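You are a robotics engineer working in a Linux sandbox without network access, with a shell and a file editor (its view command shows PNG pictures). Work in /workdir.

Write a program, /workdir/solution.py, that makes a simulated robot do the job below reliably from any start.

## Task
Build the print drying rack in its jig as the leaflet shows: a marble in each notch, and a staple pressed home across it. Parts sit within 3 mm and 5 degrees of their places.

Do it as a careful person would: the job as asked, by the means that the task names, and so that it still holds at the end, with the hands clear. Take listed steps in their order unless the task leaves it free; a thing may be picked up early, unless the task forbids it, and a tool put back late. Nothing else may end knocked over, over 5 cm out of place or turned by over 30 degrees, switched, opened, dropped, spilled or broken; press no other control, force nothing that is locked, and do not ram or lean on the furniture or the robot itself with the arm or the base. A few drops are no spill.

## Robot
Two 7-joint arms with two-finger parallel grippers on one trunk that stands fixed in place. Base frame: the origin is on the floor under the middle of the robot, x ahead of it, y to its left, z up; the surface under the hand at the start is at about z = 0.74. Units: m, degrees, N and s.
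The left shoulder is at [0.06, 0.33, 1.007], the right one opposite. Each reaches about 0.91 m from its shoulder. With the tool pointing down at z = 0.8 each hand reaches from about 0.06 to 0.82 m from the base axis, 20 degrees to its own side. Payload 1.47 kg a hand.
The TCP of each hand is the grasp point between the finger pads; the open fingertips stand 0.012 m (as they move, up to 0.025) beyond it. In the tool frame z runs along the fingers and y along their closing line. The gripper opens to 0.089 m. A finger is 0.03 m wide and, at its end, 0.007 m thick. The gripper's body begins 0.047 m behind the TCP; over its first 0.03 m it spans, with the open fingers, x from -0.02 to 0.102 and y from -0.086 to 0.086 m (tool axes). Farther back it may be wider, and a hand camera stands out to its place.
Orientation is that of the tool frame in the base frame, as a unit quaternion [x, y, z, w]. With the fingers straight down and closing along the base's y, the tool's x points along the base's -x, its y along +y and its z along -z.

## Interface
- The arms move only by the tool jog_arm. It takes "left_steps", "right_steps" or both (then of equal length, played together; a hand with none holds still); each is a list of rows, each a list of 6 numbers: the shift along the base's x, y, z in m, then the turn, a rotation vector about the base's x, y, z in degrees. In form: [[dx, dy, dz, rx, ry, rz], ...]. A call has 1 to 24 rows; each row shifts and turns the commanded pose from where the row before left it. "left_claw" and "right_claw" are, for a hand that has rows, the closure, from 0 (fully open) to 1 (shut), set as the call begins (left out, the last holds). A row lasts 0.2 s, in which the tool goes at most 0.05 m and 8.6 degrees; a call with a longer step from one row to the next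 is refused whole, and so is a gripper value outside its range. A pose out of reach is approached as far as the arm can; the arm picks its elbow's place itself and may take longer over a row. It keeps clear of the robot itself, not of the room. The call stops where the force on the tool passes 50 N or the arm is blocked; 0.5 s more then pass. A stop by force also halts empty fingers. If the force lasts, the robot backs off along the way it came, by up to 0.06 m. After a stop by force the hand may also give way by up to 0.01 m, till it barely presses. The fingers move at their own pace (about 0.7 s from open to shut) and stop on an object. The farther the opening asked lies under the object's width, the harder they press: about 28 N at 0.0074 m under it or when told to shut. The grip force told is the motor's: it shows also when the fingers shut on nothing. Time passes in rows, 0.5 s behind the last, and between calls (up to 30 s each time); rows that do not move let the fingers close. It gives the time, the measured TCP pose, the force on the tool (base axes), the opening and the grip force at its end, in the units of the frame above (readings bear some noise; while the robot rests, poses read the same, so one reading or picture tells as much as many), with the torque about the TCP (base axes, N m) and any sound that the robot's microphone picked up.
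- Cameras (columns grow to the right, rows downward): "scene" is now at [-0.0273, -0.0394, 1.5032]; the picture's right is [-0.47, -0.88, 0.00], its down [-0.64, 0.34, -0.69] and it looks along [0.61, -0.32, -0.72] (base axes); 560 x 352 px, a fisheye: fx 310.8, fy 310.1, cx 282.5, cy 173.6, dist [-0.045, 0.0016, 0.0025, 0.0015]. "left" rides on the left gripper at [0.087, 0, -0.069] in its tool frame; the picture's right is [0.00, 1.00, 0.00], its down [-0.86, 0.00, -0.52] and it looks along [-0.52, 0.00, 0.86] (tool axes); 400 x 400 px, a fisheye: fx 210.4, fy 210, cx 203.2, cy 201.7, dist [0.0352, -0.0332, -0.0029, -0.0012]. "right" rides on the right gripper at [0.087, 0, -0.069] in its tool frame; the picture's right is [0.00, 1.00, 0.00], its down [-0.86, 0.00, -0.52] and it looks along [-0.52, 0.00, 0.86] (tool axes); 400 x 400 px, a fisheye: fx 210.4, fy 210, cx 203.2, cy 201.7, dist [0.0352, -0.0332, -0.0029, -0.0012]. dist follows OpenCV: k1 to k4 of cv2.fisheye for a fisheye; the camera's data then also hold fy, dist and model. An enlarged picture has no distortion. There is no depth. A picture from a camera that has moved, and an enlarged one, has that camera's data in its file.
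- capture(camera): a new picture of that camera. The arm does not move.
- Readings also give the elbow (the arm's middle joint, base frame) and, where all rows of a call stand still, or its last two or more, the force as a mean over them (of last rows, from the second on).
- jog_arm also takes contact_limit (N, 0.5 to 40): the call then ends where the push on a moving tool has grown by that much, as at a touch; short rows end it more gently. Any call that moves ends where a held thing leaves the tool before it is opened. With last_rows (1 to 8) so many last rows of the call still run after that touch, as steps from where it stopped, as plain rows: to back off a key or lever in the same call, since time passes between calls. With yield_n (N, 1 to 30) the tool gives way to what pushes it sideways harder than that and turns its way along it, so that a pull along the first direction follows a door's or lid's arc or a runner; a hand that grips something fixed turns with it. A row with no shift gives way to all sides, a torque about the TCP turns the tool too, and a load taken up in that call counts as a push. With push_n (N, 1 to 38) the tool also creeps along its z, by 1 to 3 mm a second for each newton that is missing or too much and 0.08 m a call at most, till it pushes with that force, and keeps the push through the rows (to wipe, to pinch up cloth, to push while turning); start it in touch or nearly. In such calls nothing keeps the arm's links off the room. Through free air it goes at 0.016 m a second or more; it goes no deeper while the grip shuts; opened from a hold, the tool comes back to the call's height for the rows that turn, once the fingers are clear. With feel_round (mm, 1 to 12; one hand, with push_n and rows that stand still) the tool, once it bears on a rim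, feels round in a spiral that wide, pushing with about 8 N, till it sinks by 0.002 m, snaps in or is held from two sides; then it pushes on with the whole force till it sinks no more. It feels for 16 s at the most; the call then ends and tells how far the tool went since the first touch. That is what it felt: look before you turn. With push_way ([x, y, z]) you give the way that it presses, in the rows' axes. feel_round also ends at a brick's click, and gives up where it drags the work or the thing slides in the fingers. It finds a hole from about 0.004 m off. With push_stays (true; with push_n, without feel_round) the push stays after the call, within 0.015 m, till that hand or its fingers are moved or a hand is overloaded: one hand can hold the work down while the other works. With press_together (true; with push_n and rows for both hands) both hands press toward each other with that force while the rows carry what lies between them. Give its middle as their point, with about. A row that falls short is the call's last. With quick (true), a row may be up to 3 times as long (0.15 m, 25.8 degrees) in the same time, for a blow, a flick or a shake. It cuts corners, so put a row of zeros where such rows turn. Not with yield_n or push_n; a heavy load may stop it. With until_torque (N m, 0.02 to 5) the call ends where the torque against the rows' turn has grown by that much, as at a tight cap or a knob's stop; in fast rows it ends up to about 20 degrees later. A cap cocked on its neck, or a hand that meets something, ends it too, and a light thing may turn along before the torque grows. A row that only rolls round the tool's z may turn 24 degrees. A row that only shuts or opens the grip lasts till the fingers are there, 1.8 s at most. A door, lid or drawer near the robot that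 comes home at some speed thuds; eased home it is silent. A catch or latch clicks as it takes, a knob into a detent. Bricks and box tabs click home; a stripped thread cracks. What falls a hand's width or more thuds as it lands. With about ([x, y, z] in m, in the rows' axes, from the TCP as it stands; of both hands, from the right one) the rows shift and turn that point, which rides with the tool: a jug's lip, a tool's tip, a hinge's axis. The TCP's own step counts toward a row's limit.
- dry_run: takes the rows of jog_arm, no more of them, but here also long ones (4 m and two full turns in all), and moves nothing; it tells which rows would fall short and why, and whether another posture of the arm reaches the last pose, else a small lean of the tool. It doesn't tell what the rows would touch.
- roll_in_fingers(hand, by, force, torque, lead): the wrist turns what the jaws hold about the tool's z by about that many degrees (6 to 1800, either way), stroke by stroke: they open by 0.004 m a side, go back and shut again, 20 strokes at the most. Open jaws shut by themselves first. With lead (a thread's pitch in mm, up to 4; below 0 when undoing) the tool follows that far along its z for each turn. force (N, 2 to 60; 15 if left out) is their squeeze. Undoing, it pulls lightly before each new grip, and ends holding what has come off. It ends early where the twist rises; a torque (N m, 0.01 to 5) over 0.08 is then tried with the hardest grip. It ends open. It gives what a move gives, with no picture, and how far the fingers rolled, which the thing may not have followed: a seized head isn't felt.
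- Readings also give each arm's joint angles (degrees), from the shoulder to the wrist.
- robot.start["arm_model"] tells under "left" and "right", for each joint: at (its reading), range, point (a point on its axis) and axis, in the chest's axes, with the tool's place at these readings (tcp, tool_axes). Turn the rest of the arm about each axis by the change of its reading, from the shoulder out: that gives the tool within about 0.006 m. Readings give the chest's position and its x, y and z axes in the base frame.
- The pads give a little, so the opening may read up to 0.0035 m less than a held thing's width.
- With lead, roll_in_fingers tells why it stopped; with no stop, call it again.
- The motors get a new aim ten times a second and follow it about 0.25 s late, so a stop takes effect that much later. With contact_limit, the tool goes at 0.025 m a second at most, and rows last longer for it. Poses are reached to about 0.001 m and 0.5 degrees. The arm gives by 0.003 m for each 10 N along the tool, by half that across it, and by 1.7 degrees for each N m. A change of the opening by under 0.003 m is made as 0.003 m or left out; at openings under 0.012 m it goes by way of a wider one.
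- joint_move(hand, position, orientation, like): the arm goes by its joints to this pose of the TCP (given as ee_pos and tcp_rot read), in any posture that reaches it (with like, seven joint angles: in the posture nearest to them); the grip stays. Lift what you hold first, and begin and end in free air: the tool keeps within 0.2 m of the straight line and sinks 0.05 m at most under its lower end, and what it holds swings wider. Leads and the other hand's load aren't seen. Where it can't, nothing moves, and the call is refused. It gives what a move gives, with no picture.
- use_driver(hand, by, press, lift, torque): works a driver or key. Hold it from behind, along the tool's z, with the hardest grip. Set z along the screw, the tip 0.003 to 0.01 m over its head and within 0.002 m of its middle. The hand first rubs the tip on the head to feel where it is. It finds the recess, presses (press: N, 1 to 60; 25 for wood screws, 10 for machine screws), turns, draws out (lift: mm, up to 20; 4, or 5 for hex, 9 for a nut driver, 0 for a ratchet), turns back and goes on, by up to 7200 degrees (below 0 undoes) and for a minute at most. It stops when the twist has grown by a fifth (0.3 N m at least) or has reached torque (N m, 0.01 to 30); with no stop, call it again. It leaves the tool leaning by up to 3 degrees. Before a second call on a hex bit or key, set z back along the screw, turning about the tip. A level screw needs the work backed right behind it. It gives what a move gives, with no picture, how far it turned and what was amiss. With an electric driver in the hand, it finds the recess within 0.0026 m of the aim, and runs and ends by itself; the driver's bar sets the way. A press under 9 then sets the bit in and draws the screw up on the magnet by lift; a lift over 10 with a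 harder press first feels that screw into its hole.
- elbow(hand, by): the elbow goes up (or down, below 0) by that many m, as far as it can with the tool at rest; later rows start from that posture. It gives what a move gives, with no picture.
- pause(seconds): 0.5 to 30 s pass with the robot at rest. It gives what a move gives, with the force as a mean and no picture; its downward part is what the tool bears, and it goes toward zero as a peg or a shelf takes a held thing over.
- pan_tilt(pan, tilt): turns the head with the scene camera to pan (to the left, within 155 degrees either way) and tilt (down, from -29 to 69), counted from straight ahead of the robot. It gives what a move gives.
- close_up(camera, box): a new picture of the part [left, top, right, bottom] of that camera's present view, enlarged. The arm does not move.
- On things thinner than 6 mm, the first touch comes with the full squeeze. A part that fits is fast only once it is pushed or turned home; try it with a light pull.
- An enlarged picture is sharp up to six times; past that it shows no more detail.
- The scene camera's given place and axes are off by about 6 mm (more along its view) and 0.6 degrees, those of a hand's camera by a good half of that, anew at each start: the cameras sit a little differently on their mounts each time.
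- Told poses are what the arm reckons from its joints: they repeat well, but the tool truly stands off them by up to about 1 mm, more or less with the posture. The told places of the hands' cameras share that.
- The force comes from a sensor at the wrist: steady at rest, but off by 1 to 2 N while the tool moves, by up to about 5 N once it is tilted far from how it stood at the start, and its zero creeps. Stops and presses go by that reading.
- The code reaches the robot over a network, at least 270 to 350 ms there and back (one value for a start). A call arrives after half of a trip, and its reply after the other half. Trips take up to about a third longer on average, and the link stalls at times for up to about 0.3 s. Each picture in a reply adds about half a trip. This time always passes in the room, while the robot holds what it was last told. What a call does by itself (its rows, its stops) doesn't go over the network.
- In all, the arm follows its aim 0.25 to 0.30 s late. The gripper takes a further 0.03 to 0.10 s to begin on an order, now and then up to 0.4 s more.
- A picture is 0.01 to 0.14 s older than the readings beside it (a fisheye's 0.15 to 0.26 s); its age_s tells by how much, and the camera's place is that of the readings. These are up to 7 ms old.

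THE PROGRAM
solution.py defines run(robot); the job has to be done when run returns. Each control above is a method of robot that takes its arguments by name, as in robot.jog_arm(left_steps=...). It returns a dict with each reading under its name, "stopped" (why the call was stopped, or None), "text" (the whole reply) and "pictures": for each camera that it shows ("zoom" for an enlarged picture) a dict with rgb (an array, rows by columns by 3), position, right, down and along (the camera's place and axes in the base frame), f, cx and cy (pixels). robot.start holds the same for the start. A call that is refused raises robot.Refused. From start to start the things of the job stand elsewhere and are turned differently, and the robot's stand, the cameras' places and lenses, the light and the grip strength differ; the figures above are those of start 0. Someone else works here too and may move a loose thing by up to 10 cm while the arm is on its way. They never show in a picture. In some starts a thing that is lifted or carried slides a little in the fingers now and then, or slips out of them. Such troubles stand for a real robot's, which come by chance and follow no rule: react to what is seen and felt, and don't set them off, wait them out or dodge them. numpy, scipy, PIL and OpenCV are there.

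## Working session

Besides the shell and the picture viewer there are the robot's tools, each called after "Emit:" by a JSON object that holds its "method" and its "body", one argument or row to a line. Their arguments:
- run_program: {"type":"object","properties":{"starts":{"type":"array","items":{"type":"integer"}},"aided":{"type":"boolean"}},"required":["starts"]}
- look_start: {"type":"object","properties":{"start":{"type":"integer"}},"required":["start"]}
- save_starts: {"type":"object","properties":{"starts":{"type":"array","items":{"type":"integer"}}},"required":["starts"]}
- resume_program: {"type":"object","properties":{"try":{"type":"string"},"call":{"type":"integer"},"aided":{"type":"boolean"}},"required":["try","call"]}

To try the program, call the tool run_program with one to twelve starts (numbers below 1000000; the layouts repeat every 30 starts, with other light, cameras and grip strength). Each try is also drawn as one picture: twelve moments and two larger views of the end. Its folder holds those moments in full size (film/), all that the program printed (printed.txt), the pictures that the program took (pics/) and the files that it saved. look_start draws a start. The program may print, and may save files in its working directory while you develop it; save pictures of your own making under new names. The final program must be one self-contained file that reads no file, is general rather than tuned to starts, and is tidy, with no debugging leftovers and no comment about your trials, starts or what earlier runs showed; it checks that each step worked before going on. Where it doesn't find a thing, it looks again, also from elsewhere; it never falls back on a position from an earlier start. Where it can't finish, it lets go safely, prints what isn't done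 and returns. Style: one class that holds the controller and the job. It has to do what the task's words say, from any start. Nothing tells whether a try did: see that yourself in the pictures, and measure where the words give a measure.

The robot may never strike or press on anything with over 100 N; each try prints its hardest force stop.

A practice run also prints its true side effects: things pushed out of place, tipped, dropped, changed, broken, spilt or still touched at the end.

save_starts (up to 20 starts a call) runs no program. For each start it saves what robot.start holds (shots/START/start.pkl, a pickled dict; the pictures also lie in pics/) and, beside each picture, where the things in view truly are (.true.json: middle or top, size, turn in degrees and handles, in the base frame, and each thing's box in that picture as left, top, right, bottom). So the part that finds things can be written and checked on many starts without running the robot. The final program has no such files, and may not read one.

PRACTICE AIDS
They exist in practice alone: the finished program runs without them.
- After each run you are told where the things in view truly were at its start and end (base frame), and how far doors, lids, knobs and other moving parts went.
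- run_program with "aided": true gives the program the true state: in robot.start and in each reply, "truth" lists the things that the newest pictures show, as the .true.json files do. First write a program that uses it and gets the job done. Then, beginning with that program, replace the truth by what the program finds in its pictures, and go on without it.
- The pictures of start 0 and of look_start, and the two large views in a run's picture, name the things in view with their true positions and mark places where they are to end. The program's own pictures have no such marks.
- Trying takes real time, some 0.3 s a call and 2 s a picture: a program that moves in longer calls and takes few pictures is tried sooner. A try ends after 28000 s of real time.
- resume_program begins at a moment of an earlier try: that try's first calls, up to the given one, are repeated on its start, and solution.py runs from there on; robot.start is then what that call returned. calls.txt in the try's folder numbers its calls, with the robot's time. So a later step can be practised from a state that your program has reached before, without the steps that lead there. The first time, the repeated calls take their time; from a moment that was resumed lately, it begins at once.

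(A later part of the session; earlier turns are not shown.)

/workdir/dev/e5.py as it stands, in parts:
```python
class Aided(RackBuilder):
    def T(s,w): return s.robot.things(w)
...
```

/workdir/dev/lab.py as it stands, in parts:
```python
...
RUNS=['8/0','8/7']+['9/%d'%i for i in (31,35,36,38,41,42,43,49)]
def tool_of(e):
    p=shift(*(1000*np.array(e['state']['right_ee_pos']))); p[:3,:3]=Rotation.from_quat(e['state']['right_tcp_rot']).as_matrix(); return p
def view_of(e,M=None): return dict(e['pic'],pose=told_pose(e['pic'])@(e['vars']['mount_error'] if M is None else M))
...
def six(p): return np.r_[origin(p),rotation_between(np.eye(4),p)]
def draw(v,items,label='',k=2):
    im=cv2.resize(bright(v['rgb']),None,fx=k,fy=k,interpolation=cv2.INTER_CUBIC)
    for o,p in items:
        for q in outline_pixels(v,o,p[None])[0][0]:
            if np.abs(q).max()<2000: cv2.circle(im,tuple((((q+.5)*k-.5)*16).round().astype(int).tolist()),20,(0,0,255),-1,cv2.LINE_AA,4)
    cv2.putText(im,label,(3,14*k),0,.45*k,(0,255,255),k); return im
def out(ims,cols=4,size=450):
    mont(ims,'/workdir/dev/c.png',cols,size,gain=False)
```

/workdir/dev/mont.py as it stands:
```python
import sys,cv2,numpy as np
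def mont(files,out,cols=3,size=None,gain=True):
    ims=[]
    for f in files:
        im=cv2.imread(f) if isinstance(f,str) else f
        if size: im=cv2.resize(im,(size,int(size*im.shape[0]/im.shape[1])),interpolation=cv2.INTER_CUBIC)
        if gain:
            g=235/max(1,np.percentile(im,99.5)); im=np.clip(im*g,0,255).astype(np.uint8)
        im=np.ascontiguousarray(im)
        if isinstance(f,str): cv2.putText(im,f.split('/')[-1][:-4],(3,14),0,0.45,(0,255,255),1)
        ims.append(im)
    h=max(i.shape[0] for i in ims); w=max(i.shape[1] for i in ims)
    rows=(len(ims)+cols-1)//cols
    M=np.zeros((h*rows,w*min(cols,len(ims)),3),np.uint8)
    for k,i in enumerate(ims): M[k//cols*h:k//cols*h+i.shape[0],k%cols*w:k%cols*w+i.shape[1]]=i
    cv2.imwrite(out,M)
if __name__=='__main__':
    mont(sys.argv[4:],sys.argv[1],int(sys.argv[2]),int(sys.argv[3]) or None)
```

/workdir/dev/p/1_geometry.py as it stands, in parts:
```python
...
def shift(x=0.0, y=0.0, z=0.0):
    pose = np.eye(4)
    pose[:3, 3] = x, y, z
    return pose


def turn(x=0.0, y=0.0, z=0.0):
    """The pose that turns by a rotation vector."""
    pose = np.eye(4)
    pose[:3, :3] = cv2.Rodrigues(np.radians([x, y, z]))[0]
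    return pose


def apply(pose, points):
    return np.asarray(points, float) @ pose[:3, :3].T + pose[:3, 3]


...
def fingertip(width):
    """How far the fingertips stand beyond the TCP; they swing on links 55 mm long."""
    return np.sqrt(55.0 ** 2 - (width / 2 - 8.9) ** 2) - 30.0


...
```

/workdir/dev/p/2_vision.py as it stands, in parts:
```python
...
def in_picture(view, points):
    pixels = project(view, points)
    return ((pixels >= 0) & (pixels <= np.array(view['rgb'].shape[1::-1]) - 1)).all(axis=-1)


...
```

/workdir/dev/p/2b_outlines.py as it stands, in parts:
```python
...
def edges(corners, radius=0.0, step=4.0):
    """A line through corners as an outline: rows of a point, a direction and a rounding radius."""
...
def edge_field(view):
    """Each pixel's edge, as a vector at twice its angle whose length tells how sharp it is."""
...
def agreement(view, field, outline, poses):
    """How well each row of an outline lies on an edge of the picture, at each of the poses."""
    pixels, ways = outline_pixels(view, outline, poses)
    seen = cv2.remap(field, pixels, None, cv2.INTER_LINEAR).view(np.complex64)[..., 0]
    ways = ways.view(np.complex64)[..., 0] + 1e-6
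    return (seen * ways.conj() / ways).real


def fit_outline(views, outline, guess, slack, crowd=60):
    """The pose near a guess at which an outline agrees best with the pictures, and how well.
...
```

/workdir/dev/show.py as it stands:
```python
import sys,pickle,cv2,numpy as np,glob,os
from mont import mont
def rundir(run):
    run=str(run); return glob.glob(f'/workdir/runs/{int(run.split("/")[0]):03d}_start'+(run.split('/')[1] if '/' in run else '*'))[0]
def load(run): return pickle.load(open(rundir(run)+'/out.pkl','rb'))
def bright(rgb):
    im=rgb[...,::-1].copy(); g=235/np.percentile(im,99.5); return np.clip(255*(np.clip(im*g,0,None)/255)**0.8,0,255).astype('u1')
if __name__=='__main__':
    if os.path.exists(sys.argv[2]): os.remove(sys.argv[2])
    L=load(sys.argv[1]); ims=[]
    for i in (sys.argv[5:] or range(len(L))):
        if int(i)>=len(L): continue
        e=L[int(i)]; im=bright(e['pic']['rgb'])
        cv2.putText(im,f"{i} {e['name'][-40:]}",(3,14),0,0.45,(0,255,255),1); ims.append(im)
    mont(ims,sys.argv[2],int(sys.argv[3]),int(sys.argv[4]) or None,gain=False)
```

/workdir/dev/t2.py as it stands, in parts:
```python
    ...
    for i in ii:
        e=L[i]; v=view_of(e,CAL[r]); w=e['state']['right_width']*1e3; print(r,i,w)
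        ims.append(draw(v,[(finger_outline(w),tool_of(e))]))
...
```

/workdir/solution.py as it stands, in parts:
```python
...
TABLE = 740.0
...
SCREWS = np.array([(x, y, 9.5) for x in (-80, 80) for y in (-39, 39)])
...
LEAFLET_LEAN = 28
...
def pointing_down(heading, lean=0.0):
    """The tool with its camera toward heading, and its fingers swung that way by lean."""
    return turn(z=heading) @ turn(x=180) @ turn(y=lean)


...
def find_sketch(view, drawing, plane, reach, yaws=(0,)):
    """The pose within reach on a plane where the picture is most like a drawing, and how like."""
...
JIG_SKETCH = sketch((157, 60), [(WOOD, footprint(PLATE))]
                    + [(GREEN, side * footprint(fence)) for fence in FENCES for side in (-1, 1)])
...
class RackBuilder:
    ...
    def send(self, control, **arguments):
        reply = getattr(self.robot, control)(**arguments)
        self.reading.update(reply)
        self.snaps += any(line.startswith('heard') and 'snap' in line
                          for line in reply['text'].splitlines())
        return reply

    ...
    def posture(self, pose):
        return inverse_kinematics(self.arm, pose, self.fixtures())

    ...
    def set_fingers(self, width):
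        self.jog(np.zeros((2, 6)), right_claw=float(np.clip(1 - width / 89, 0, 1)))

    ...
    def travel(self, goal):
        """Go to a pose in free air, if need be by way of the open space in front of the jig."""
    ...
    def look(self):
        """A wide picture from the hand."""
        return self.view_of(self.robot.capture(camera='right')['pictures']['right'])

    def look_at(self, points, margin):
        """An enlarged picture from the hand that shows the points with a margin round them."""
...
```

View /workdir/dev/c.png

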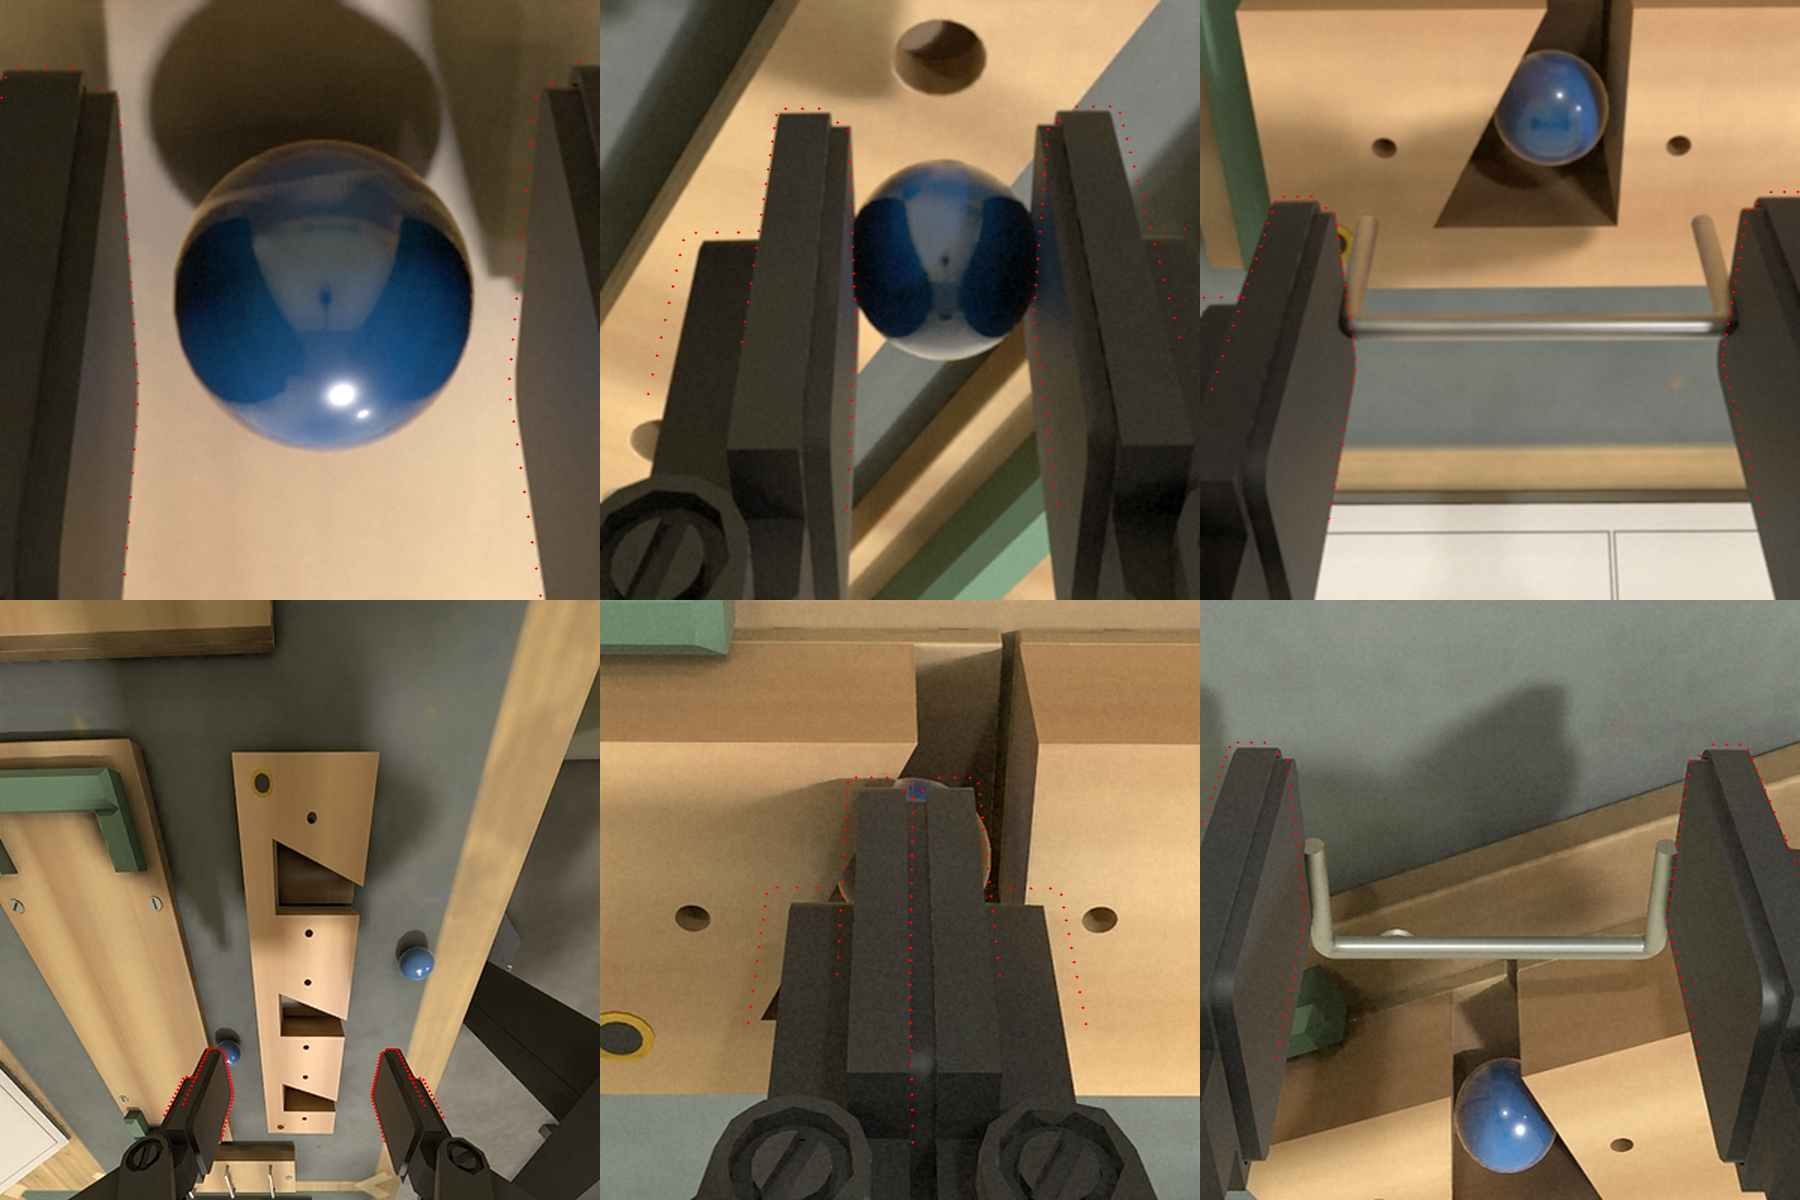

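```bash
cd /workdir/dev && cat > t3.py <<'EOF'
from lab import *
from scipy.optimize import minimize
CAL=pickle.load(open('CAL.pkl','rb'))
def finger_outline(width,G):
    a,b,dz,px,pz,py,sy,sz,px2=G
    pad,tip=width/2,fingertip(width)
    lines=[([(15,a,-12),(15,a,dz)],2),([(15,a,dz),(15,b,dz)],.8),([(px,b,pz),(px,py,pz)],.8),([(px,py,pz),(-px2,py,pz),(-px2,py,-25)],2.1),([(9,9,sz),(9,sy,sz)],.8),([(9,sy,sz),(9,sy,-28)],2)]
    return np.vstack([edges((np.array(l)+(0,pad,tip))*(1,s,1),step=st) for l,st in lines for s in (-1,1)])
G=np.array([6.5,1.5,-.5,14,-1,0,13,-12,14.])
D={}
for r in RUNS:
    L=load(r); D[r]=[]; seen={}
    for i,e in enumerate(L):
        if 'dist' in e['pic'] or e['pic']['f']<450: continue
        w=e['state']['right_width']*1e3
        v=view_of(e,CAL[r]); v['pose']=inv(tool_of(e))@v['pose']
        n=in_picture(v,finger_outline(w,G)[:,:3]).mean(); k=round(w/4)
        if n>.55 and seen.get(k,0)<3 and w>10: seen[k]=seen.get(k,0)+1; D[r].append((v,cv2.GaussianBlur(edge_field(v),(0,0),.7),w,i))
    print(r,[(i,round(w)) for v,f,w,i in D[r]])
D={r:d for r,d in D.items() if len(d)>2}
P={}
for r,d in D.items():
    v,f,w,i=max(d,key=lambda a:a[2]); P[r]=six(fit_outline([v],finger_outline(w,G),np.eye(4),(2,2,2,.3,.3,.3))[0])
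pose=lambda x:shift(*x[:3])@turn(*x[3:])
def sc(r,x,O): return np.mean([agreement(v,f,o,pose(x)[None]).mean() for (v,f,w,i),o in zip(D[r],O)])
for it in range(4):
    for k in range(len(G)):
        ds=np.linspace(-1,1,15)*(1.0,.5,.25,.15)[it]
        S=[sum(sc(r,P[r],[finger_outline(w,G+np.eye(len(G))[k]*x) for v,f,w,i in D[r]]) for r in D) for x in ds]; G[k]+=ds[np.argmax(S)]
    for r in D:
        O=[finger_outline(w,G) for v,f,w,i in D[r]]
        P[r]=minimize(lambda x:-sc(r,x,O),P[r],method='Nelder-Mead',options=dict(initial_simplex=P[r]+np.vstack([np.zeros(6),np.eye(6)*.2]),maxfev=500)).x
    print(G,max(S)/len(D))
for r in D: print(r,P[r],apply(pose(P[r]),(0,0,20))-(0,0,20),np.array([agreement(v,f,finger_outline(w,G),pose(P[r])[None]).mean() for v,f,w,i in D[r]]).round(1))
print(np.mean(list(P.values()),0))
ims=[]
for r in ('9/35','9/38'):
    for v,f,w,i in D[r][::3][:3]: ims.append(draw(v,[(finger_outline(w,G),pose(P[r]))],f'{w:.1f}'))
out(ims,3,600)
EOF
time python t3.py
```

```text
8/0 [(8, 20), (9, 20), (10, 20), (14, 27), (50, 27), (58, 27), (66, 51), (67, 51), (68, 51), (71, 60), (80, 35), (81, 60), (90, 60)]
8/7 [(7, 27), (8, 20), (9, 20), (10, 20), (31, 27), (39, 27), (54, 62), (55, 51), (56, 51), (57, 51), (60, 60), (63, 62), (69, 60), (74, 35)]
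9/31 [(25, 20), (26, 20), (27, 20), (32, 27), (40, 27), (46, 62), (48, 51), (49, 51), (50, 51), (53, 35), (54, 60), (56, 62)]
9/35 [(7, 27), (8, 20), (9, 20), (10, 20), (25, 27), (33, 27), (49, 51), (50, 51), (51, 51), (54, 60), (63, 60), (72, 60)]
9/36 [(24, 27), (25, 20), (26, 20), (27, 20), (32, 27), (40, 27), (47, 62), (48, 51), (49, 51), (50, 51), (53, 35), (54, 60), (57, 62), (63, 50), (64, 60), (67, 62), (73, 60)]
9/38 [(19, 20), (20, 20), (21, 20), (26, 27), (34, 27), (42, 51), (43, 51), (44, 51), (47, 36), (48, 60), (57, 60), (66, 47), (67, 60)]
9/41 []
9/42 [(18, 27), (19, 20), (20, 20), (21, 20), (34, 27), (41, 62), (42, 51), (43, 51), (44, 51), (47, 60), (50, 62), (56, 60), (59, 62), (65, 60)]
9/43 [(7, 27), (8, 20), (9, 20), (10, 20), (14, 27)]
9/49 [(7, 27), (8, 20), (9, 20), (10, 20), (14, 27), (21, 27), (63, 51), (64, 51), (65, 51), (69, 60), (79, 60), (89, 60)]
[  6.79   1.93  -0.36  13.71  -1.     0.    13.   -12.    14.  ] 0.5946867
[  6.79   1.64  -0.36  13.71  -1.     0.    13.   -12.    14.  ] 0.6588609
[  6.79   1.61  -0.36  13.71  -1.     0.    12.96 -12.    14.  ] 0.663533
[  6.79   1.61  -0.38  13.71  -1.     0.    12.96 -12.    14.  ] 0.66415745
8/0 [-0.39 -0.83 -0.84 -0.36 -0.33  0.32] [-0.5  -0.7  -0.84] [0.3 0.3 0.8 1.1 0.9 0.9 0.2 0.2 0.6 1.  0.5 0.7 0.3]
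8/7 [-1.18  0.    0.26  0.35  0.04  0.53] [-1.17 -0.12  0.26] [0.9 0.6 0.2 1.  0.2 0.7 0.7 0.2 0.6 0.7 1.4 0.6 1.3 1.7]
9/31 [-1.05  0.38  0.21  0.13  0.68  0.15] [-0.81  0.33  0.2 ] [0.3 0.3 0.5 0.4 0.4 0.9 0.3 0.5 0.9 0.5 1.5 1. ]
9/35 [-0.45 -0.65  0.07 -0.37  1.11 -0.27] [-0.06 -0.52  0.07] [0.2 0.4 0.5 0.8 0.3 0.6 0.5 0.3 0.6 1.2 1.1 1.2]
9/36 [-1.16 -0.54  0.55 -0.69  1.07 -0.07] [-0.79 -0.3   0.55] [0.2 0.5 0.3 0.4 0.5 0.7 0.5 0.7 0.2 0.7 1.4 1.2 0.9 0.4 1.5 0.9 1.3]
9/38 [ 0.39  0.35 -0.29  0.04 -0.21 -0.11] [ 0.32  0.34 -0.29] [0.4 0.3 1.1 0.5 0.3 0.3 0.3 0.6 0.2 1.3 1.1 0.5 1.4]
9/42 [-0.1   0.76 -0.18  0.15  0.56 -0.16] [ 0.09  0.71 -0.18] [0.7 0.4 0.4 1.  0.1 0.3 0.2 0.3 1.  1.4 0.2 1.  0.4 1.3]
9/43 [ 0.65 -0.04 -1.84 -0.32 -0.86  0.31] [ 0.35  0.07 -1.84] [1.1 0.3 0.5 0.9 0.3]
9/49 [-0.83  0.26  0.21 -0.03  0.38 -0.05] [-0.69  0.27  0.21] [0.3 0.6 0.4 1.  0.3 0.8 0.2 0.4 0.7 1.4 1.6 1.1]
[-0.46 -0.03 -0.21 -0.12  0.27  0.07]
real	1m29.117s
user	1m28.877s
sys	0m0.416s
```

View /workdir/dev/c.png

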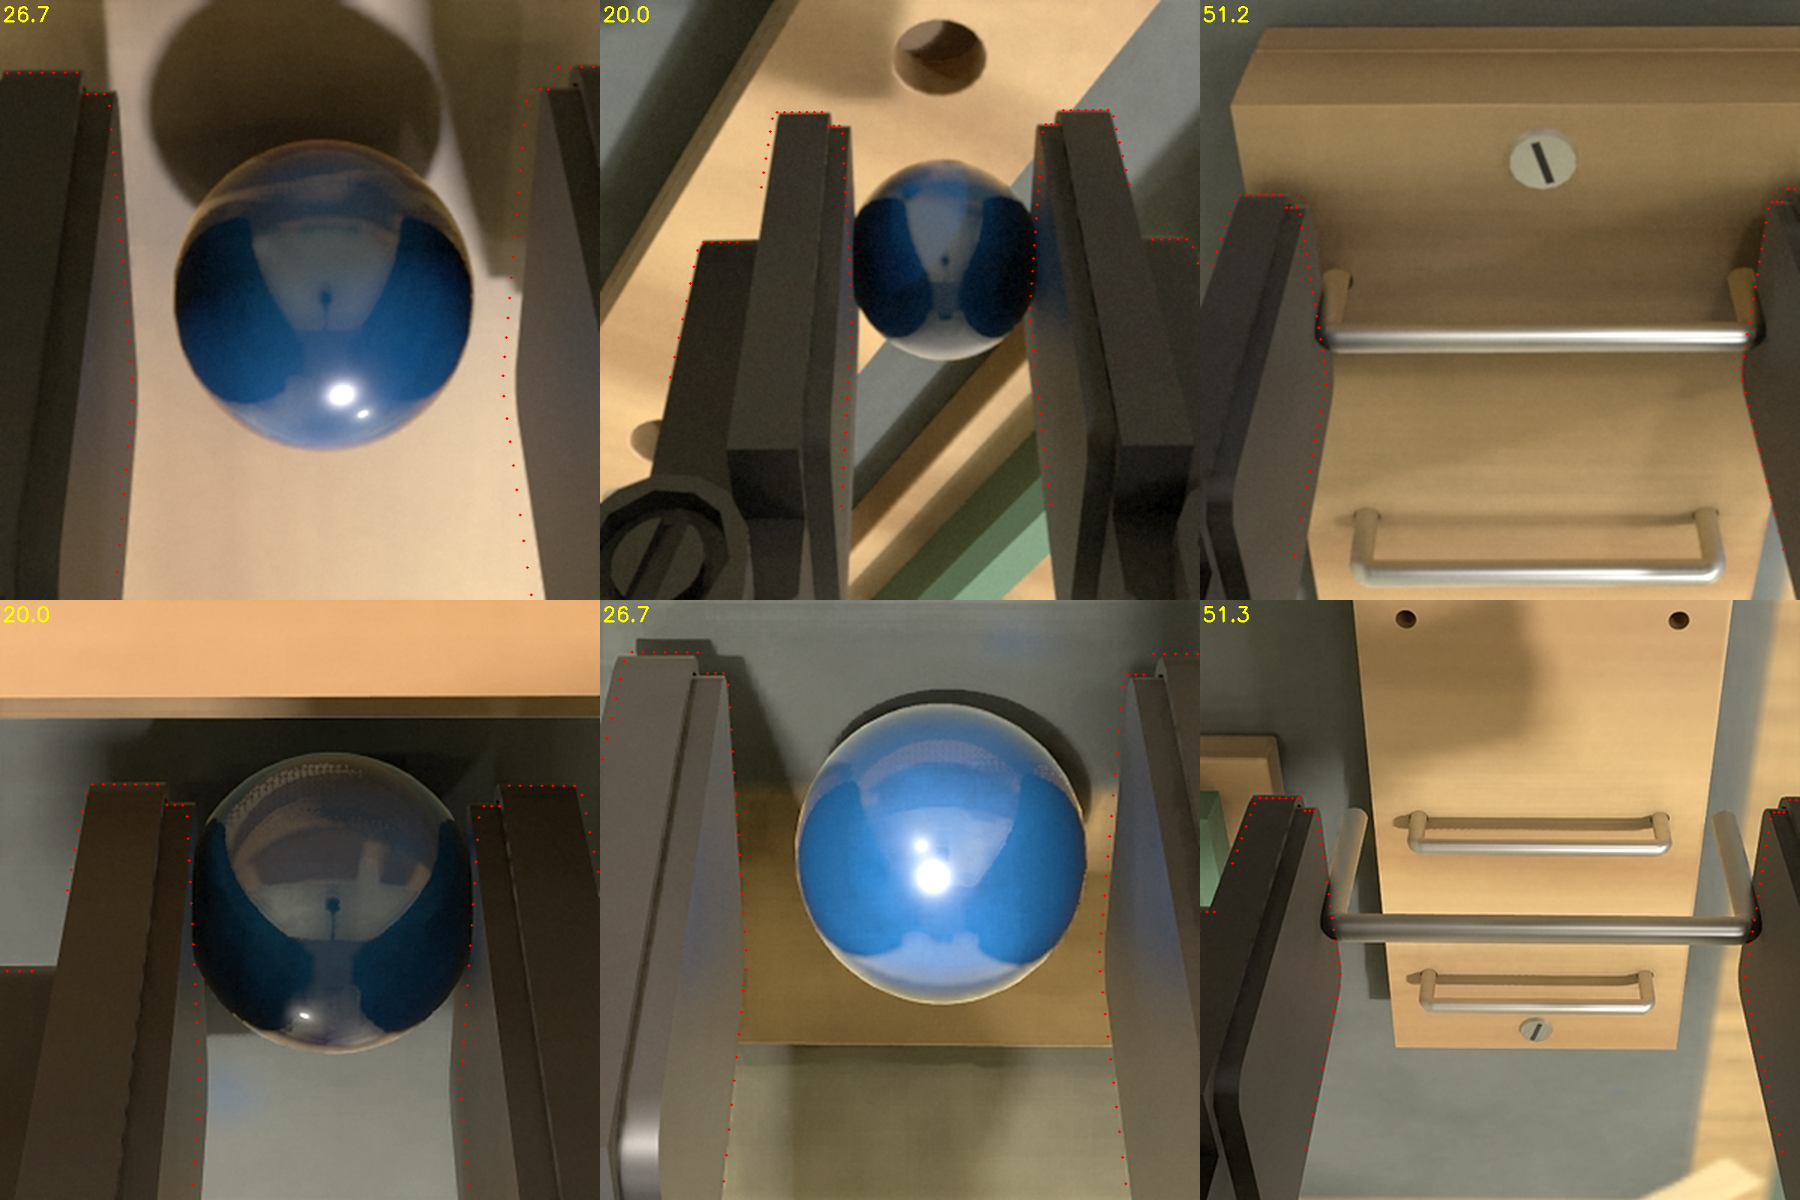

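```bash
cd /workdir && cat > dev/e6.py <<'EOF'

def build(s):
    d=(np.array([.38,.27,1.06])-s.reading['left_ee_pos'])/10
    s.send('jog_arm',left_steps=[[*map(float,d),0,0,0]]*10)
    j,_=find_sketch(s.view_of(s.lens),JIG_SKETCH,shift(550,-250,755)@turn(z=-90),(250,250))
    s.jig=shift(*(np.round((j[:2,3]-(35,-5))/50)*50+(35,-5)),TABLE)@turn(z=-90)
    s.staple_block=s.jig@shift(-200,-40); s.dimple_block=s.jig@shift(190,-40)
    P=next(p for p in (s.jig@shift(10,y,z)@pointing_down(285,l) for y,z,l in ((10,250,10),(-20,230,3),(-50,210,-5))) if s.posture(p) is not None)
    s.travel(P)
    for w in (80,40,0):
        s.set_fingers(w); s.look_at(apply(s.tool,[(5,-w/2-12,15),(5,w/2+12,15)]),8)
    s.look()
    l=s.T('rack leaflet')
    if l: c,y,_=l[0]; s.leaflet=shift(c[0],c[1],TABLE)@turn(z=y)@shift(y=-92)@turn(x=-LEAFLET_LEAN)
    for h in (0,180):
        s.travel(s.jig@shift(0,-10,100)@pointing_down(h)); s.look(); s.look_at(apply(s.jig,SCREWS),15)
        for sc in SCREWS: s.look_at(apply(s.jig,sc),12)
        for w in ((40,80) if h==0 else (60,30)):
            s.set_fingers(w); s.look_at(apply(s.tool,[(5,-w/2-12,15),(5,w/2+12,15)]),8)
Aided.build=build
EOF
cat dev/p/1_*.py dev/p/2_*.py dev/p/3_*.py dev/e5.py dev/e6.py dev/rec.py > solution.py
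```

```text
(no output)
```

Emit:
{"method": "run_program", "body": {
  "starts": [32,54,41,43,7,38],
  "aided": true
}}

```text
start 32: the program ran to its end; ended at 40 s after 31 calls; force stops 0; side effects: none; picture: runs/017_start32/film.png
truly, at the start (base frame, m): notched rail middle [0.506, -0.19, 0.753], turned -94.0 degrees; blue marble middle [0.744, -0.453, 0.75], turned -53.0 degrees; blue marble middle [0.624, -0.202, 0.75], turned 178.0 degrees; blue marble middle [0.607, -0.472, 0.75], turned 112.0 degrees; white sample box right front ear middle [0.578, 0.187, 0.741], turned to -0.0 degrees (shut 90.0, open 0.0); blue bundle middle [0.665, 0.105, 0.748], turned 0.0 degrees; white sample box inner wall middle [0.518, 0.34, 0.741], turned to -0.0 degrees (shut 90.0, open 0.0); white sample box right side middle [0.665, 0.187, 0.741], turned to 0.0 degrees (shut 90.0, open 0.0); white sample box wall top middle [0.547, 0.34, 0.741], turned to -0.0 degrees (shut 90.0, open 0.0)
truly, at the end (base frame, m): notched rail middle [0.506, -0.19, 0.753], turned -94.0 degrees; blue marble middle [0.744, -0.453, 0.75], turned -53.0 degrees; blue marble middle [0.624, -0.202, 0.75], turned 178.0 degrees; blue marble middle [0.607, -0.472, 0.75], turned 112.0 degrees; wire staple middle [0.6, -0.005, 0.757], turned -90.0 degrees; wire staple middle [0.645, -0.005, 0.757], turned -90.0 degrees; wire staple middle [0.69, -0.005, 0.757], turned -90.0 degrees; drying rack leaflet middle [0.888, -0.16, 0.873], turned -99.0 degrees; blue bundle middle [0.665, 0.105, 0.748], turned 0.0 degrees; white sample box inner wall middle [0.518, 0.34, 0.741], turned to -0.0 degrees (shut 90.0, open 0.0); white sample box wall top middle [0.547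, 0.34, 0.741], turned to -0.0 degrees (shut 90.0, open 0.0); white sample box front wall middle [0.577, 0.34, 0.741], turned to -0.0 degrees (shut 90.0, open 0.0); white sample box right front ear middle [0.578, 0.187, 0.741], turned to -0.0 degrees (shut 90.0, open 0.0); white sample box right side middle [0.665, 0.187, 0.741], turned to 0.0 degrees (shut 90.0, open 0.0); white sample box right back ear middle [0.753, 0.187, 0.741], turned to 0.0 degrees (shut 90.0, open 0.0); white sample box middle [0.665, 0.34, 0.741], turned -90.0 degrees
truly, parts that move: white sample box right front ear turns from 90 (shut) to 0 (open) degrees: -0 at the start, -0 to -0 on the way, -0 at the end; white sample box inner wall turns from 90 (shut) to 0 (open) degrees: -0 at the start, -0 to -0 on the way, -0 at the end; white sample box right side turns from 90 (shut) to 0 (open) degrees: 0 at the start, 0 to 0 on the way, 0 at the end; white sample box wall top turns from 90 (shut) to 0 (open) degrees: -0 at the start, -0 to -0 on the way, -0 at the end; white sample box front wall turns from 90 (shut) to 0 (open) degrees: -0 at the start, -0 to -0 on the way, -0 at the end; white sample box left front ear turns from 90 (shut) to 0 (open) degrees: -0 at the start, -0 to -0 on the way, -0 at the end; white sample box right back ear turns from 90 (shut) to 0 (open) degrees: 0 at the start, 0 to 0 on the way, 0 at the end; white sample box right lid wing turns from 90 (shut) to 0 (open) degrees: 0 at the start, 0 to 0 on the way, 0 at the end

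start 54: the program ran to its end; ended at 38 s after 31 calls; force stops 0; side effects: none; picture: runs/017_start54/film.png
truly, at the start (base frame, m): notched rail middle [0.514, -0.102, 0.753], turned -96.0 degrees; blue marble middle [0.623, -0.393, 0.764], turned 56.0 degrees; blue marble middle [0.501, -0.38, 0.75], turned 55.0 degrees; blue marble middle [0.604, -0.124, 0.75], turned 10.0 degrees; wire staple middle [0.6, -0.005, 0.757], turned -90.0 degrees; wire staple middle [0.645, -0.005, 0.757], turned -90.0 degrees; white sample box right front ear middle [0.578, 0.187, 0.741], turned to -0.0 degrees (shut 90.0, open 0.0); drying rack leaflet middle [0.842, -0.208, 0.873], turned -91.0 degrees; blue bundle middle [0.665, 0.105, 0.748], turned 0.0 degrees; white sample box right side middle [0.665, 0.187, 0.741], turned to 0.0 degrees (shut 90.0, open 0.0); white sample box inner wall middle [0.518, 0.34, 0.741], turned to -0.0 degrees (shut 90.0, open 0.0)
truly, at the end (base frame, m): notched rail middle [0.514, -0.102, 0.753], turned -96.0 degrees; blue marble middle [0.623, -0.393, 0.764], turned 56.0 degrees; blue marble middle [0.501, -0.38, 0.75], turned 55.0 degrees; blue marble middle [0.604, -0.124, 0.75], turned 10.0 degrees; wire staple middle [0.6, -0.005, 0.757], turned -90.0 degrees; wire staple middle [0.645, -0.005, 0.757], turned -90.0 degrees; wire staple middle [0.69, -0.005, 0.757], turned -90.0 degrees; drying rack leaflet middle [0.842, -0.208, 0.873], turned -91.0 degrees; blue bundle middle [0.665, 0.105, 0.748], turned 0.0 degrees; white sample box inner wall middle [0.518, 0.34, 0.741], turned to -0.0 degrees (shut 90.0, open 0.0); white sample box wall top middle [0.547, 0.34, 0.741], turned to -0.0 degrees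 (shut 90.0, open 0.0); white sample box front wall middle [0.577, 0.34, 0.741], turned to -0.0 degrees (shut 90.0, open 0.0); white sample box right front ear middle [0.578, 0.187, 0.741], turned to -0.0 degrees (shut 90.0, open 0.0); white sample box right side middle [0.665, 0.187, 0.741], turned to 0.0 degrees (shut 90.0, open 0.0); white sample box right back ear middle [0.753, 0.187, 0.741], turned to 0.0 degrees (shut 90.0, open 0.0); white sample box middle [0.665, 0.34, 0.741], turned -90.0 degrees
truly, parts that move: white sample box right front ear turns from 90 (shut) to 0 (open) degrees: -0 at the start, -0 to -0 on the way, -0 at the end; white sample box right side turns from 90 (shut) to 0 (open) degrees: 0 at the start, 0 to 0 on the way, 0 at the end; white sample box inner wall turns from 90 (shut) to 0 (open) degrees: -0 at the start, -0 to -0 on the way, -0 at the end; white sample box wall top turns from 90 (shut) to 0 (open) degrees: -0 at the start, -0 to -0 on the way, -0 at the end; white sample box front wall turns from 90 (shut) to 0 (open) degrees: -0 at the start, -0 to -0 on the way, -0 at the end; white sample box left front ear turns from 90 (shut) to 0 (open) degrees: -0 at the start, -0 to -0 on the way, -0 at the end; white sample box right back ear turns from 90 (shut) to 0 (open) degrees: 0 at the start, 0 to 0 on the way, 0 at the end; white sample box right lid wing turns from 90 (shut) to 0 (open) degrees: 0 at the start, 0 to 0 on the way, 0 at the end

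start 41: the program ran to its end; ended at 34 s after 31 calls; force stops 0; side effects: none; picture: runs/017_start41/film.png
truly, at the start (base frame, m): notched rail middle [0.39, -0.239, 0.753], turned -70.0 degrees; blue marble middle [0.52, -0.314, 0.759], turned 41.0 degrees; blue marble middle [0.527, -0.1, 0.759], turned -51.0 degrees; blue marble middle [0.61, -0.214, 0.75], turned -46.0 degrees; wire staple middle [0.45, -0.005, 0.757], turned -90.0 degrees; wire staple middle [0.495, -0.005, 0.757], turned -90.0 degrees; wire staple middle [0.54, -0.005, 0.757], turned -90.0 degrees; white sample box right front ear middle [0.428, 0.187, 0.741], turned to -0.0 degrees (shut 90.0, open 0.0); blue bundle middle [0.515, 0.105, 0.748], turned 0.0 degrees; white sample box right side middle [0.515, 0.187, 0.741], turned to 0.0 degrees (shut 90.0, open 0.0); white sample box right back ear middle [0.603, 0.187, 0.741], turned to 0.0 degrees (shut 90.0, open 0.0); white sample box wall top middle [0.397, 0.34, 0.741], turned to -0.0 degrees (shut 90.0, open 0.0); white sample box inner wall middle [0.368, 0.34, 0.741], turned to -0.0 degrees (shut 90.0, open 0.0); white sample box front wall middle [0.427, 0.34, 0.741], turned to -0.0 degrees (shut 90.0, open 0.0); white sample box middle [0.515, 0.34, 0.741], turned -90.0 degrees
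truly, at the end (base frame, m): notched rail middle [0.39, -0.239, 0.753], turned -70.0 degrees; blue marble middle [0.52, -0.314, 0.759], turned 41.0 degrees; blue marble middle [0.527, -0.1, 0.759], turned -51.0 degrees; blue marble middle [0.61, -0.214, 0.75], turned -46.0 degrees; wire staple middle [0.45, -0.005, 0.757], turned -90.0 degrees; wire staple middle [0.495, -0.005, 0.757], turned -90.0 degrees; wire staple middle [0.54, -0.005, 0.757], turned -90.0 degrees; drying rack leaflet middle [0.779, -0.123, 0.873], turned -92.0 degrees; blue bundle middle [0.515, 0.105, 0.748], turned 0.0 degrees; white sample box inner wall middle [0.368, 0.34, 0.741], turned to -0.0 degrees (shut 90.0, open 0.0); white sample box wall top middle [0.397, 0.34, 0.741], turned to -0.0 degrees (shut 90.0, open 0.0); white sample box front wall middle [0.427, 0.34, 0.741], turned to -0.0 degrees (shut 90.0, open 0.0); white sample box right front ear middle [0.428, 0.187, 0.741], turned to -0.0 degrees (shut 90.0, open 0.0); white sample box middle [0.515, 0.34, 0.741], turned -90.0 degrees; white sample box right side middle [0.515, 0.187, 0.741], turned to 0.0 degrees (shut 90.0, open 0.0); white sample box left front ear middle [0.428, 0.493, 0.741], turned to -0.0 degrees (shut 90.0, open 0.0)
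truly, parts that move: white sample box right front ear turns from 90 (shut) to 0 (open) degrees: -0 at the start, -0 to -0 on the way, -0 at the end; white sample box right side turns from 90 (shut) to 0 (open) degrees: 0 at the start, 0 to 0 on the way, 0 at the end; white sample box right back ear turns from 90 (shut) to 0 (open) degrees: 0 at the start, 0 to 0 on the way, 0 at the end; white sample box wall top turns from 90 (shut) to 0 (open) degrees: -0 at the start, -0 to -0 on the way, -0 at the end; white sample box inner wall turns from 90 (shut) to 0 (open) degrees: -0 at the start, -0 to -0 on the way, -0 at the end; white sample box front wall turns from 90 (shut) to 0 (open) degrees: -0 at the start, -0 to -0 on the way, -0 at the end; white sample box left front ear turns from 90 (shut) to 0 (open) degrees: -0 at the start, -0 to -0 on the way, -0 at the end; white sample box back wall turns from 90 (shut) to 0 (open) degrees: -0 at the start, -0 to -0 on the way, -0 at the end

start 43: the program ran to its end; ended at 33 s after 31 calls; force stops 0; side effects: none; picture: runs/017_start43/film.png
truly, at the start (base frame, m): notched rail middle [0.366, -0.233, 0.753], turned -89.0 degrees; blue marble middle [0.575, -0.479, 0.75], turned -140.0 degrees; blue marble middle [0.523, -0.165, 0.759], turned 7.0 degrees; blue marble middle [0.517, -0.283, 0.759], turned 128.0 degrees; wire staple middle [0.45, -0.005, 0.757], turned -90.0 degrees; wire staple middle [0.495, -0.005, 0.757], turned -90.0 degrees; wire staple middle [0.54, -0.005, 0.757], turned -90.0 degrees; blue bundle middle [0.515, 0.105, 0.748], turned 0.0 degrees; white sample box right front ear middle [0.428, 0.187, 0.741], turned to -0.0 degrees (shut 90.0, open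 0.0); white sample box right side middle [0.515, 0.187, 0.741], turned to 0.0 degrees (shut 90.0, open 0.0); white sample box right back ear middle [0.603, 0.187, 0.741], turned to 0.0 degrees (shut 90.0, open 0.0); white sample box front wall middle [0.427, 0.34, 0.741], turned to -0.0 degrees (shut 90.0, open 0.0); white sample box right lid wing middle [0.69, 0.199, 0.741], turned to 0.0 degrees (shut 90.0, open 0.0); white sample box wall top middle [0.397, 0.34, 0.741], turned to -0.0 degrees (shut 90.0, open 0.0); white sample box middle [0.515, 0.34, 0.741], turned -90.0 degrees; white sample box inner wall middle [0.368, 0.34, 0.741], turned to -0.0 degrees (shut 90.0, open 0.0)
truly, at the end (base frame, m): notched rail middle [0.366, -0.233, 0.753], turned -89.0 degrees; blue marble middle [0.575, -0.479, 0.75], turned -140.0 degrees; blue marble middle [0.523, -0.165, 0.759], turned 7.0 degrees; blue marble middle [0.517, -0.283, 0.759], turned 128.0 degrees; wire staple middle [0.45, -0.005, 0.757], turned -90.0 degrees; wire staple middle [0.495, -0.005, 0.757], turned -90.0 degrees; wire staple middle [0.54, -0.005, 0.757], turned -90.0 degrees; drying rack leaflet middle [0.768, -0.228, 0.873], turned -94.0 degrees; blue bundle middle [0.515, 0.105, 0.748], turned 0.0 degrees; white sample box inner wall middle [0.368, 0.34, 0.741], turned to -0.0 degrees (shut 90.0, open 0.0); white sample box wall top middle [0.397, 0.34, 0.741], turned to -0.0 degrees (shut 90.0, open 0.0); white sample box front wall middle [0.427, 0.34, 0.741], turned to -0.0 degrees (shut 90.0, open 0.0); white sample box right front ear middle [0.428, 0.187, 0.741], turned to -0.0 degrees (shut 90.0, open 0.0); white sample box middle [0.515, 0.34, 0.741], turned -90.0 degrees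; white sample box right side middle [0.515, 0.187, 0.741], turned to 0.0 degrees (shut 90.0, open 0.0); white sample box left front ear middle [0.428, 0.493, 0.741], turned to -0.0 degrees (shut 90.0, open 0.0)
truly, parts that move: white sample box right front ear turns from 90 (shut) to 0 (open) degrees: -0 at the start, -0 to -0 on the way, -0 at the end; white sample box right side turns from 90 (shut) to 0 (open) degrees: 0 at the start, 0 to 0 on the way, 0 at the end; white sample box right back ear turns from 90 (shut) to 0 (open) degrees: 0 at the start, 0 to 0 on the way, 0 at the end; white sample box front wall turns from 90 (shut) to 0 (open) degrees: -0 at the start, -0 to -0 on the way, -0 at the end; white sample box right lid wing turns from 90 (shut) to 0 (open) degrees: 0 at the start, 0 to 0 on the way, 0 at the end; white sample box wall top turns from 90 (shut) to 0 (open) degrees: -0 at the start, -0 to -0 on the way, -0 at the end; white sample box inner wall turns from 90 (shut) to 0 (open) degrees: -0 at the start, -0 to -0 on the way, -0 at the end; white sample box left front ear turns from 90 (shut) to 0 (open) degrees: -0 at the start, -0 to -0 on the way, -0 at the end

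start 7: the program ran to its end; ended at 37 s after 31 calls; force stops 0; side effects: none; picture: runs/017_start7/film.png
truly, at the start (base frame, m): notched rail middle [0.474, -0.308, 0.753], turned 87.0 degrees; blue marble middle [0.568, -0.545, 0.75], turned -21.0 degrees; blue marble middle [0.599, -0.263, 0.759], turned -15.0 degrees; blue marble middle [0.571, -0.436, 0.75], turned -164.0 degrees; wire staple middle [0.55, -0.105, 0.757], turned -90.0 degrees; white sample box right front ear middle [0.528, 0.087, 0.741], turned to -0.0 degrees (shut 90.0, open 0.0); blue bundle middle [0.615, 0.005, 0.748], turned 0.0 degrees; white sample box inner wall middle [0.468, 0.24, 0.741], turned to -0.0 degrees (shut 90.0, open 0.0); white sample box right side middle [0.615, 0.087, 0.741], turned to 0.0 degrees (shut 90.0, open 0.0); white sample box wall top middle [0.497, 0.24, 0.741], turned to -0.0 degrees (shut 90.0, open 0.0); white sample box front wall middle [0.527, 0.24, 0.741], turned to -0.0 degrees (shut 90.0, open 0.0)
truly, at the end (base frame, m): notched rail middle [0.474, -0.308, 0.753], turned 87.0 degrees; blue marble middle [0.568, -0.545, 0.75], turned -21.0 degrees; blue marble middle [0.599, -0.263, 0.759], turned -15.0 degrees; blue marble middle [0.571, -0.436, 0.75], turned -164.0 degrees; wire staple middle [0.55, -0.105, 0.757], turned -90.0 degrees; wire staple middle [0.595, -0.105, 0.757], turned -90.0 degrees; wire staple middle [0.64, -0.105, 0.757], turned -90.0 degrees; drying rack leaflet middle [0.798, -0.345, 0.873], turned -92.0 degrees; blue bundle middle [0.615, 0.005, 0.748], turned 0.0 degrees; white sample box inner wall middle [0.468, 0.24, 0.741], turned to -0.0 degrees (shut 90.0, open 0.0);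 white sample box wall top middle [0.497, 0.24, 0.741], turned to -0.0 degrees (shut 90.0, open 0.0); white sample box front wall middle [0.527, 0.24, 0.741], turned to -0.0 degrees (shut 90.0, open 0.0); white sample box left front ear middle [0.528, 0.393, 0.741], turned to -0.0 degrees (shut 90.0, open 0.0); white sample box right front ear middle [0.528, 0.087, 0.741], turned to -0.0 degrees (shut 90.0, open 0.0); white sample box middle [0.615, 0.24, 0.741], turned -90.0 degrees; white sample box right side middle [0.615, 0.087, 0.741], turned to 0.0 degrees (shut 90.0, open 0.0)
truly, parts that move: white sample box right front ear turns from 90 (shut) to 0 (open) degrees: -0 at the start, -0 to -0 on the way, -0 at the end; white sample box inner wall turns from 90 (shut) to 0 (open) degrees: -0 at the start, -0 to -0 on the way, -0 at the end; white sample box right side turns from 90 (shut) to 0 (open) degrees: 0 at the start, 0 to 0 on the way, 0 at the end; white sample box wall top turns from 90 (shut) to 0 (open) degrees: -0 at the start, -0 to -0 on the way, -0 at the end; white sample box front wall turns from 90 (shut) to 0 (open) degrees: -0 at the start, -0 to -0 on the way, -0 at the end; white sample box left front ear turns from 90 (shut) to 0 (open) degrees: -0 at the start, -0 to -0 on the way, -0 at the end; white sample box left side turns from 90 (shut) to 0 (open) degrees: 0 at the start, 0 to 0 on the way, 0 at the end; white sample box right back ear turns from 90 (shut) to 0 (open) degrees: 0 at the start, 0 to 0 on the way, 0 at the end

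start 38: the program ran to its end; ended at 36 s after 31 calls; force stops 0; side effects: none; picture: runs/017_start38/film.png
truly, at the start (base frame, m): notched rail middle [0.516, -0.27, 0.753], turned -91.0 degrees; blue marble middle [0.573, -0.227, 0.75], turned -168.0 degrees; blue marble middle [0.556, -0.498, 0.75], turned -135.0 degrees; blue marble middle [0.445, -0.298, 0.75], turned -134.0 degrees; wire staple middle [0.55, -0.055, 0.757], turned -90.0 degrees; wire staple middle [0.595, -0.055, 0.757], turned -90.0 degrees; white sample box right front ear middle [0.528, 0.137, 0.741], turned to -0.0 degrees (shut 90.0, open 0.0); blue bundle middle [0.615, 0.055, 0.748], turned 0.0 degrees; white sample box right side middle [0.615, 0.137, 0.741], turned to 0.0 degrees (shut 90.0, open 0.0); white sample box inner wall middle [0.468, 0.29, 0.741], turned to -0.0 degrees (shut 90.0, open 0.0); white sample box wall top middle [0.497, 0.29, 0.741], turned to -0.0 degrees (shut 90.0, open 0.0); white sample box front wall middle [0.527, 0.29, 0.741], turned to -0.0 degrees (shut 90.0, open 0.0); white sample box right back ear middle [0.703, 0.137, 0.741], turned to 0.0 degrees (shut 90.0, open 0.0); white sample box middle [0.615, 0.29, 0.741], turned -90.0 degrees; white sample box back wall middle [0.703, 0.29, 0.741], turned to -0.0 degrees (shut 90.0, open 0.0); white sample box right lid wing middle [0.789, 0.149, 0.741], turned to 0.0 degrees (shut 90.0, open 0.0)
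truly, at the end (base frame, m): notched rail middle [0.516, -0.27, 0.753], turned -91.0 degrees; blue marble middle [0.573, -0.227, 0.75], turned -168.0 degrees; blue marble middle [0.556, -0.498, 0.75], turned -135.0 degrees; blue marble middle [0.445, -0.298, 0.75], turned -134.0 degrees; wire staple middle [0.55, -0.055, 0.757], turned -90.0 degrees; wire staple middle [0.595, -0.055, 0.757], turned -90.0 degrees; wire staple middle [0.64, -0.055, 0.757], turned -90.0 degrees; drying rack leaflet middle [0.871, -0.306, 0.873], turned -86.0 degrees; blue bundle middle [0.615, 0.055, 0.748], turned 0.0 degrees; white sample box inner wall middle [0.468, 0.29, 0.741], turned to -0.0 degrees (shut 90.0, open 0.0); white sample box wall top middle [0.497, 0.29, 0.741], turned to -0.0 degrees (shut 90.0, open 0.0); white sample box front wall middle [0.527, 0.29, 0.741], turned to -0.0 degrees (shut 90.0, open 0.0); white sample box right front ear middle [0.528, 0.137, 0.741], turned to -0.0 degrees (shut 90.0, open 0.0); white sample box left front ear middle [0.528, 0.443, 0.741], turned to -0.0 degrees (shut 90.0, open 0.0); white sample box middle [0.615, 0.29, 0.741], turned -90.0 degrees; white sample box right side middle [0.615, 0.137, 0.741], turned to 0.0 degrees (shut 90.0, open 0.0)
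truly, parts that move: white sample box right front ear turns from 90 (shut) to 0 (open) degrees: -0 at the start, -0 to -0 on the way, -0 at the end; white sample box right side turns from 90 (shut) to 0 (open) degrees: 0 at the start, 0 to 0 on the way, 0 at the end; white sample box inner wall turns from 90 (shut) to 0 (open) degrees: -0 at the start, -0 to -0 on the way, -0 at the end; white sample box wall top turns from 90 (shut) to 0 (open) degrees: -0 at the start, -0 to -0 on the way, -0 at the end; white sample box front wall turns from 90 (shut) to 0 (open) degrees: -0 at the start, -0 to -0 on the way, -0 at the end; white sample box right back ear turns from 90 (shut) to 0 (open) degrees: 0 at the start, 0 to 0 on the way, 0 at the end; white sample box back wall turns from 90 (shut) to 0 (open) degrees: -0 at the start, -0 to -0 on the way, -0 at the end; white sample box right lid wing turns from 90 (shut) to 0 (open) degrees: 0 at the start, 0 to 0 on the way, 0 at the end
```

```bash
cd /workdir/dev && python -c "
from lab import *
ims=[]
for r,ii in (('17/32',(0,1,2,3,4)),('17/41',(10,11,19,3,12)),('17/54',(3,)),('17/43',(3,)),('17/7',(3,)),('17/38',(3,4))):
    L=load(r)
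    for i in ii: ims.append(draw(view_of(L[i]),[],f'{r} {i}',1))
out(ims,5,380)
"
```

```text
(no output)
```

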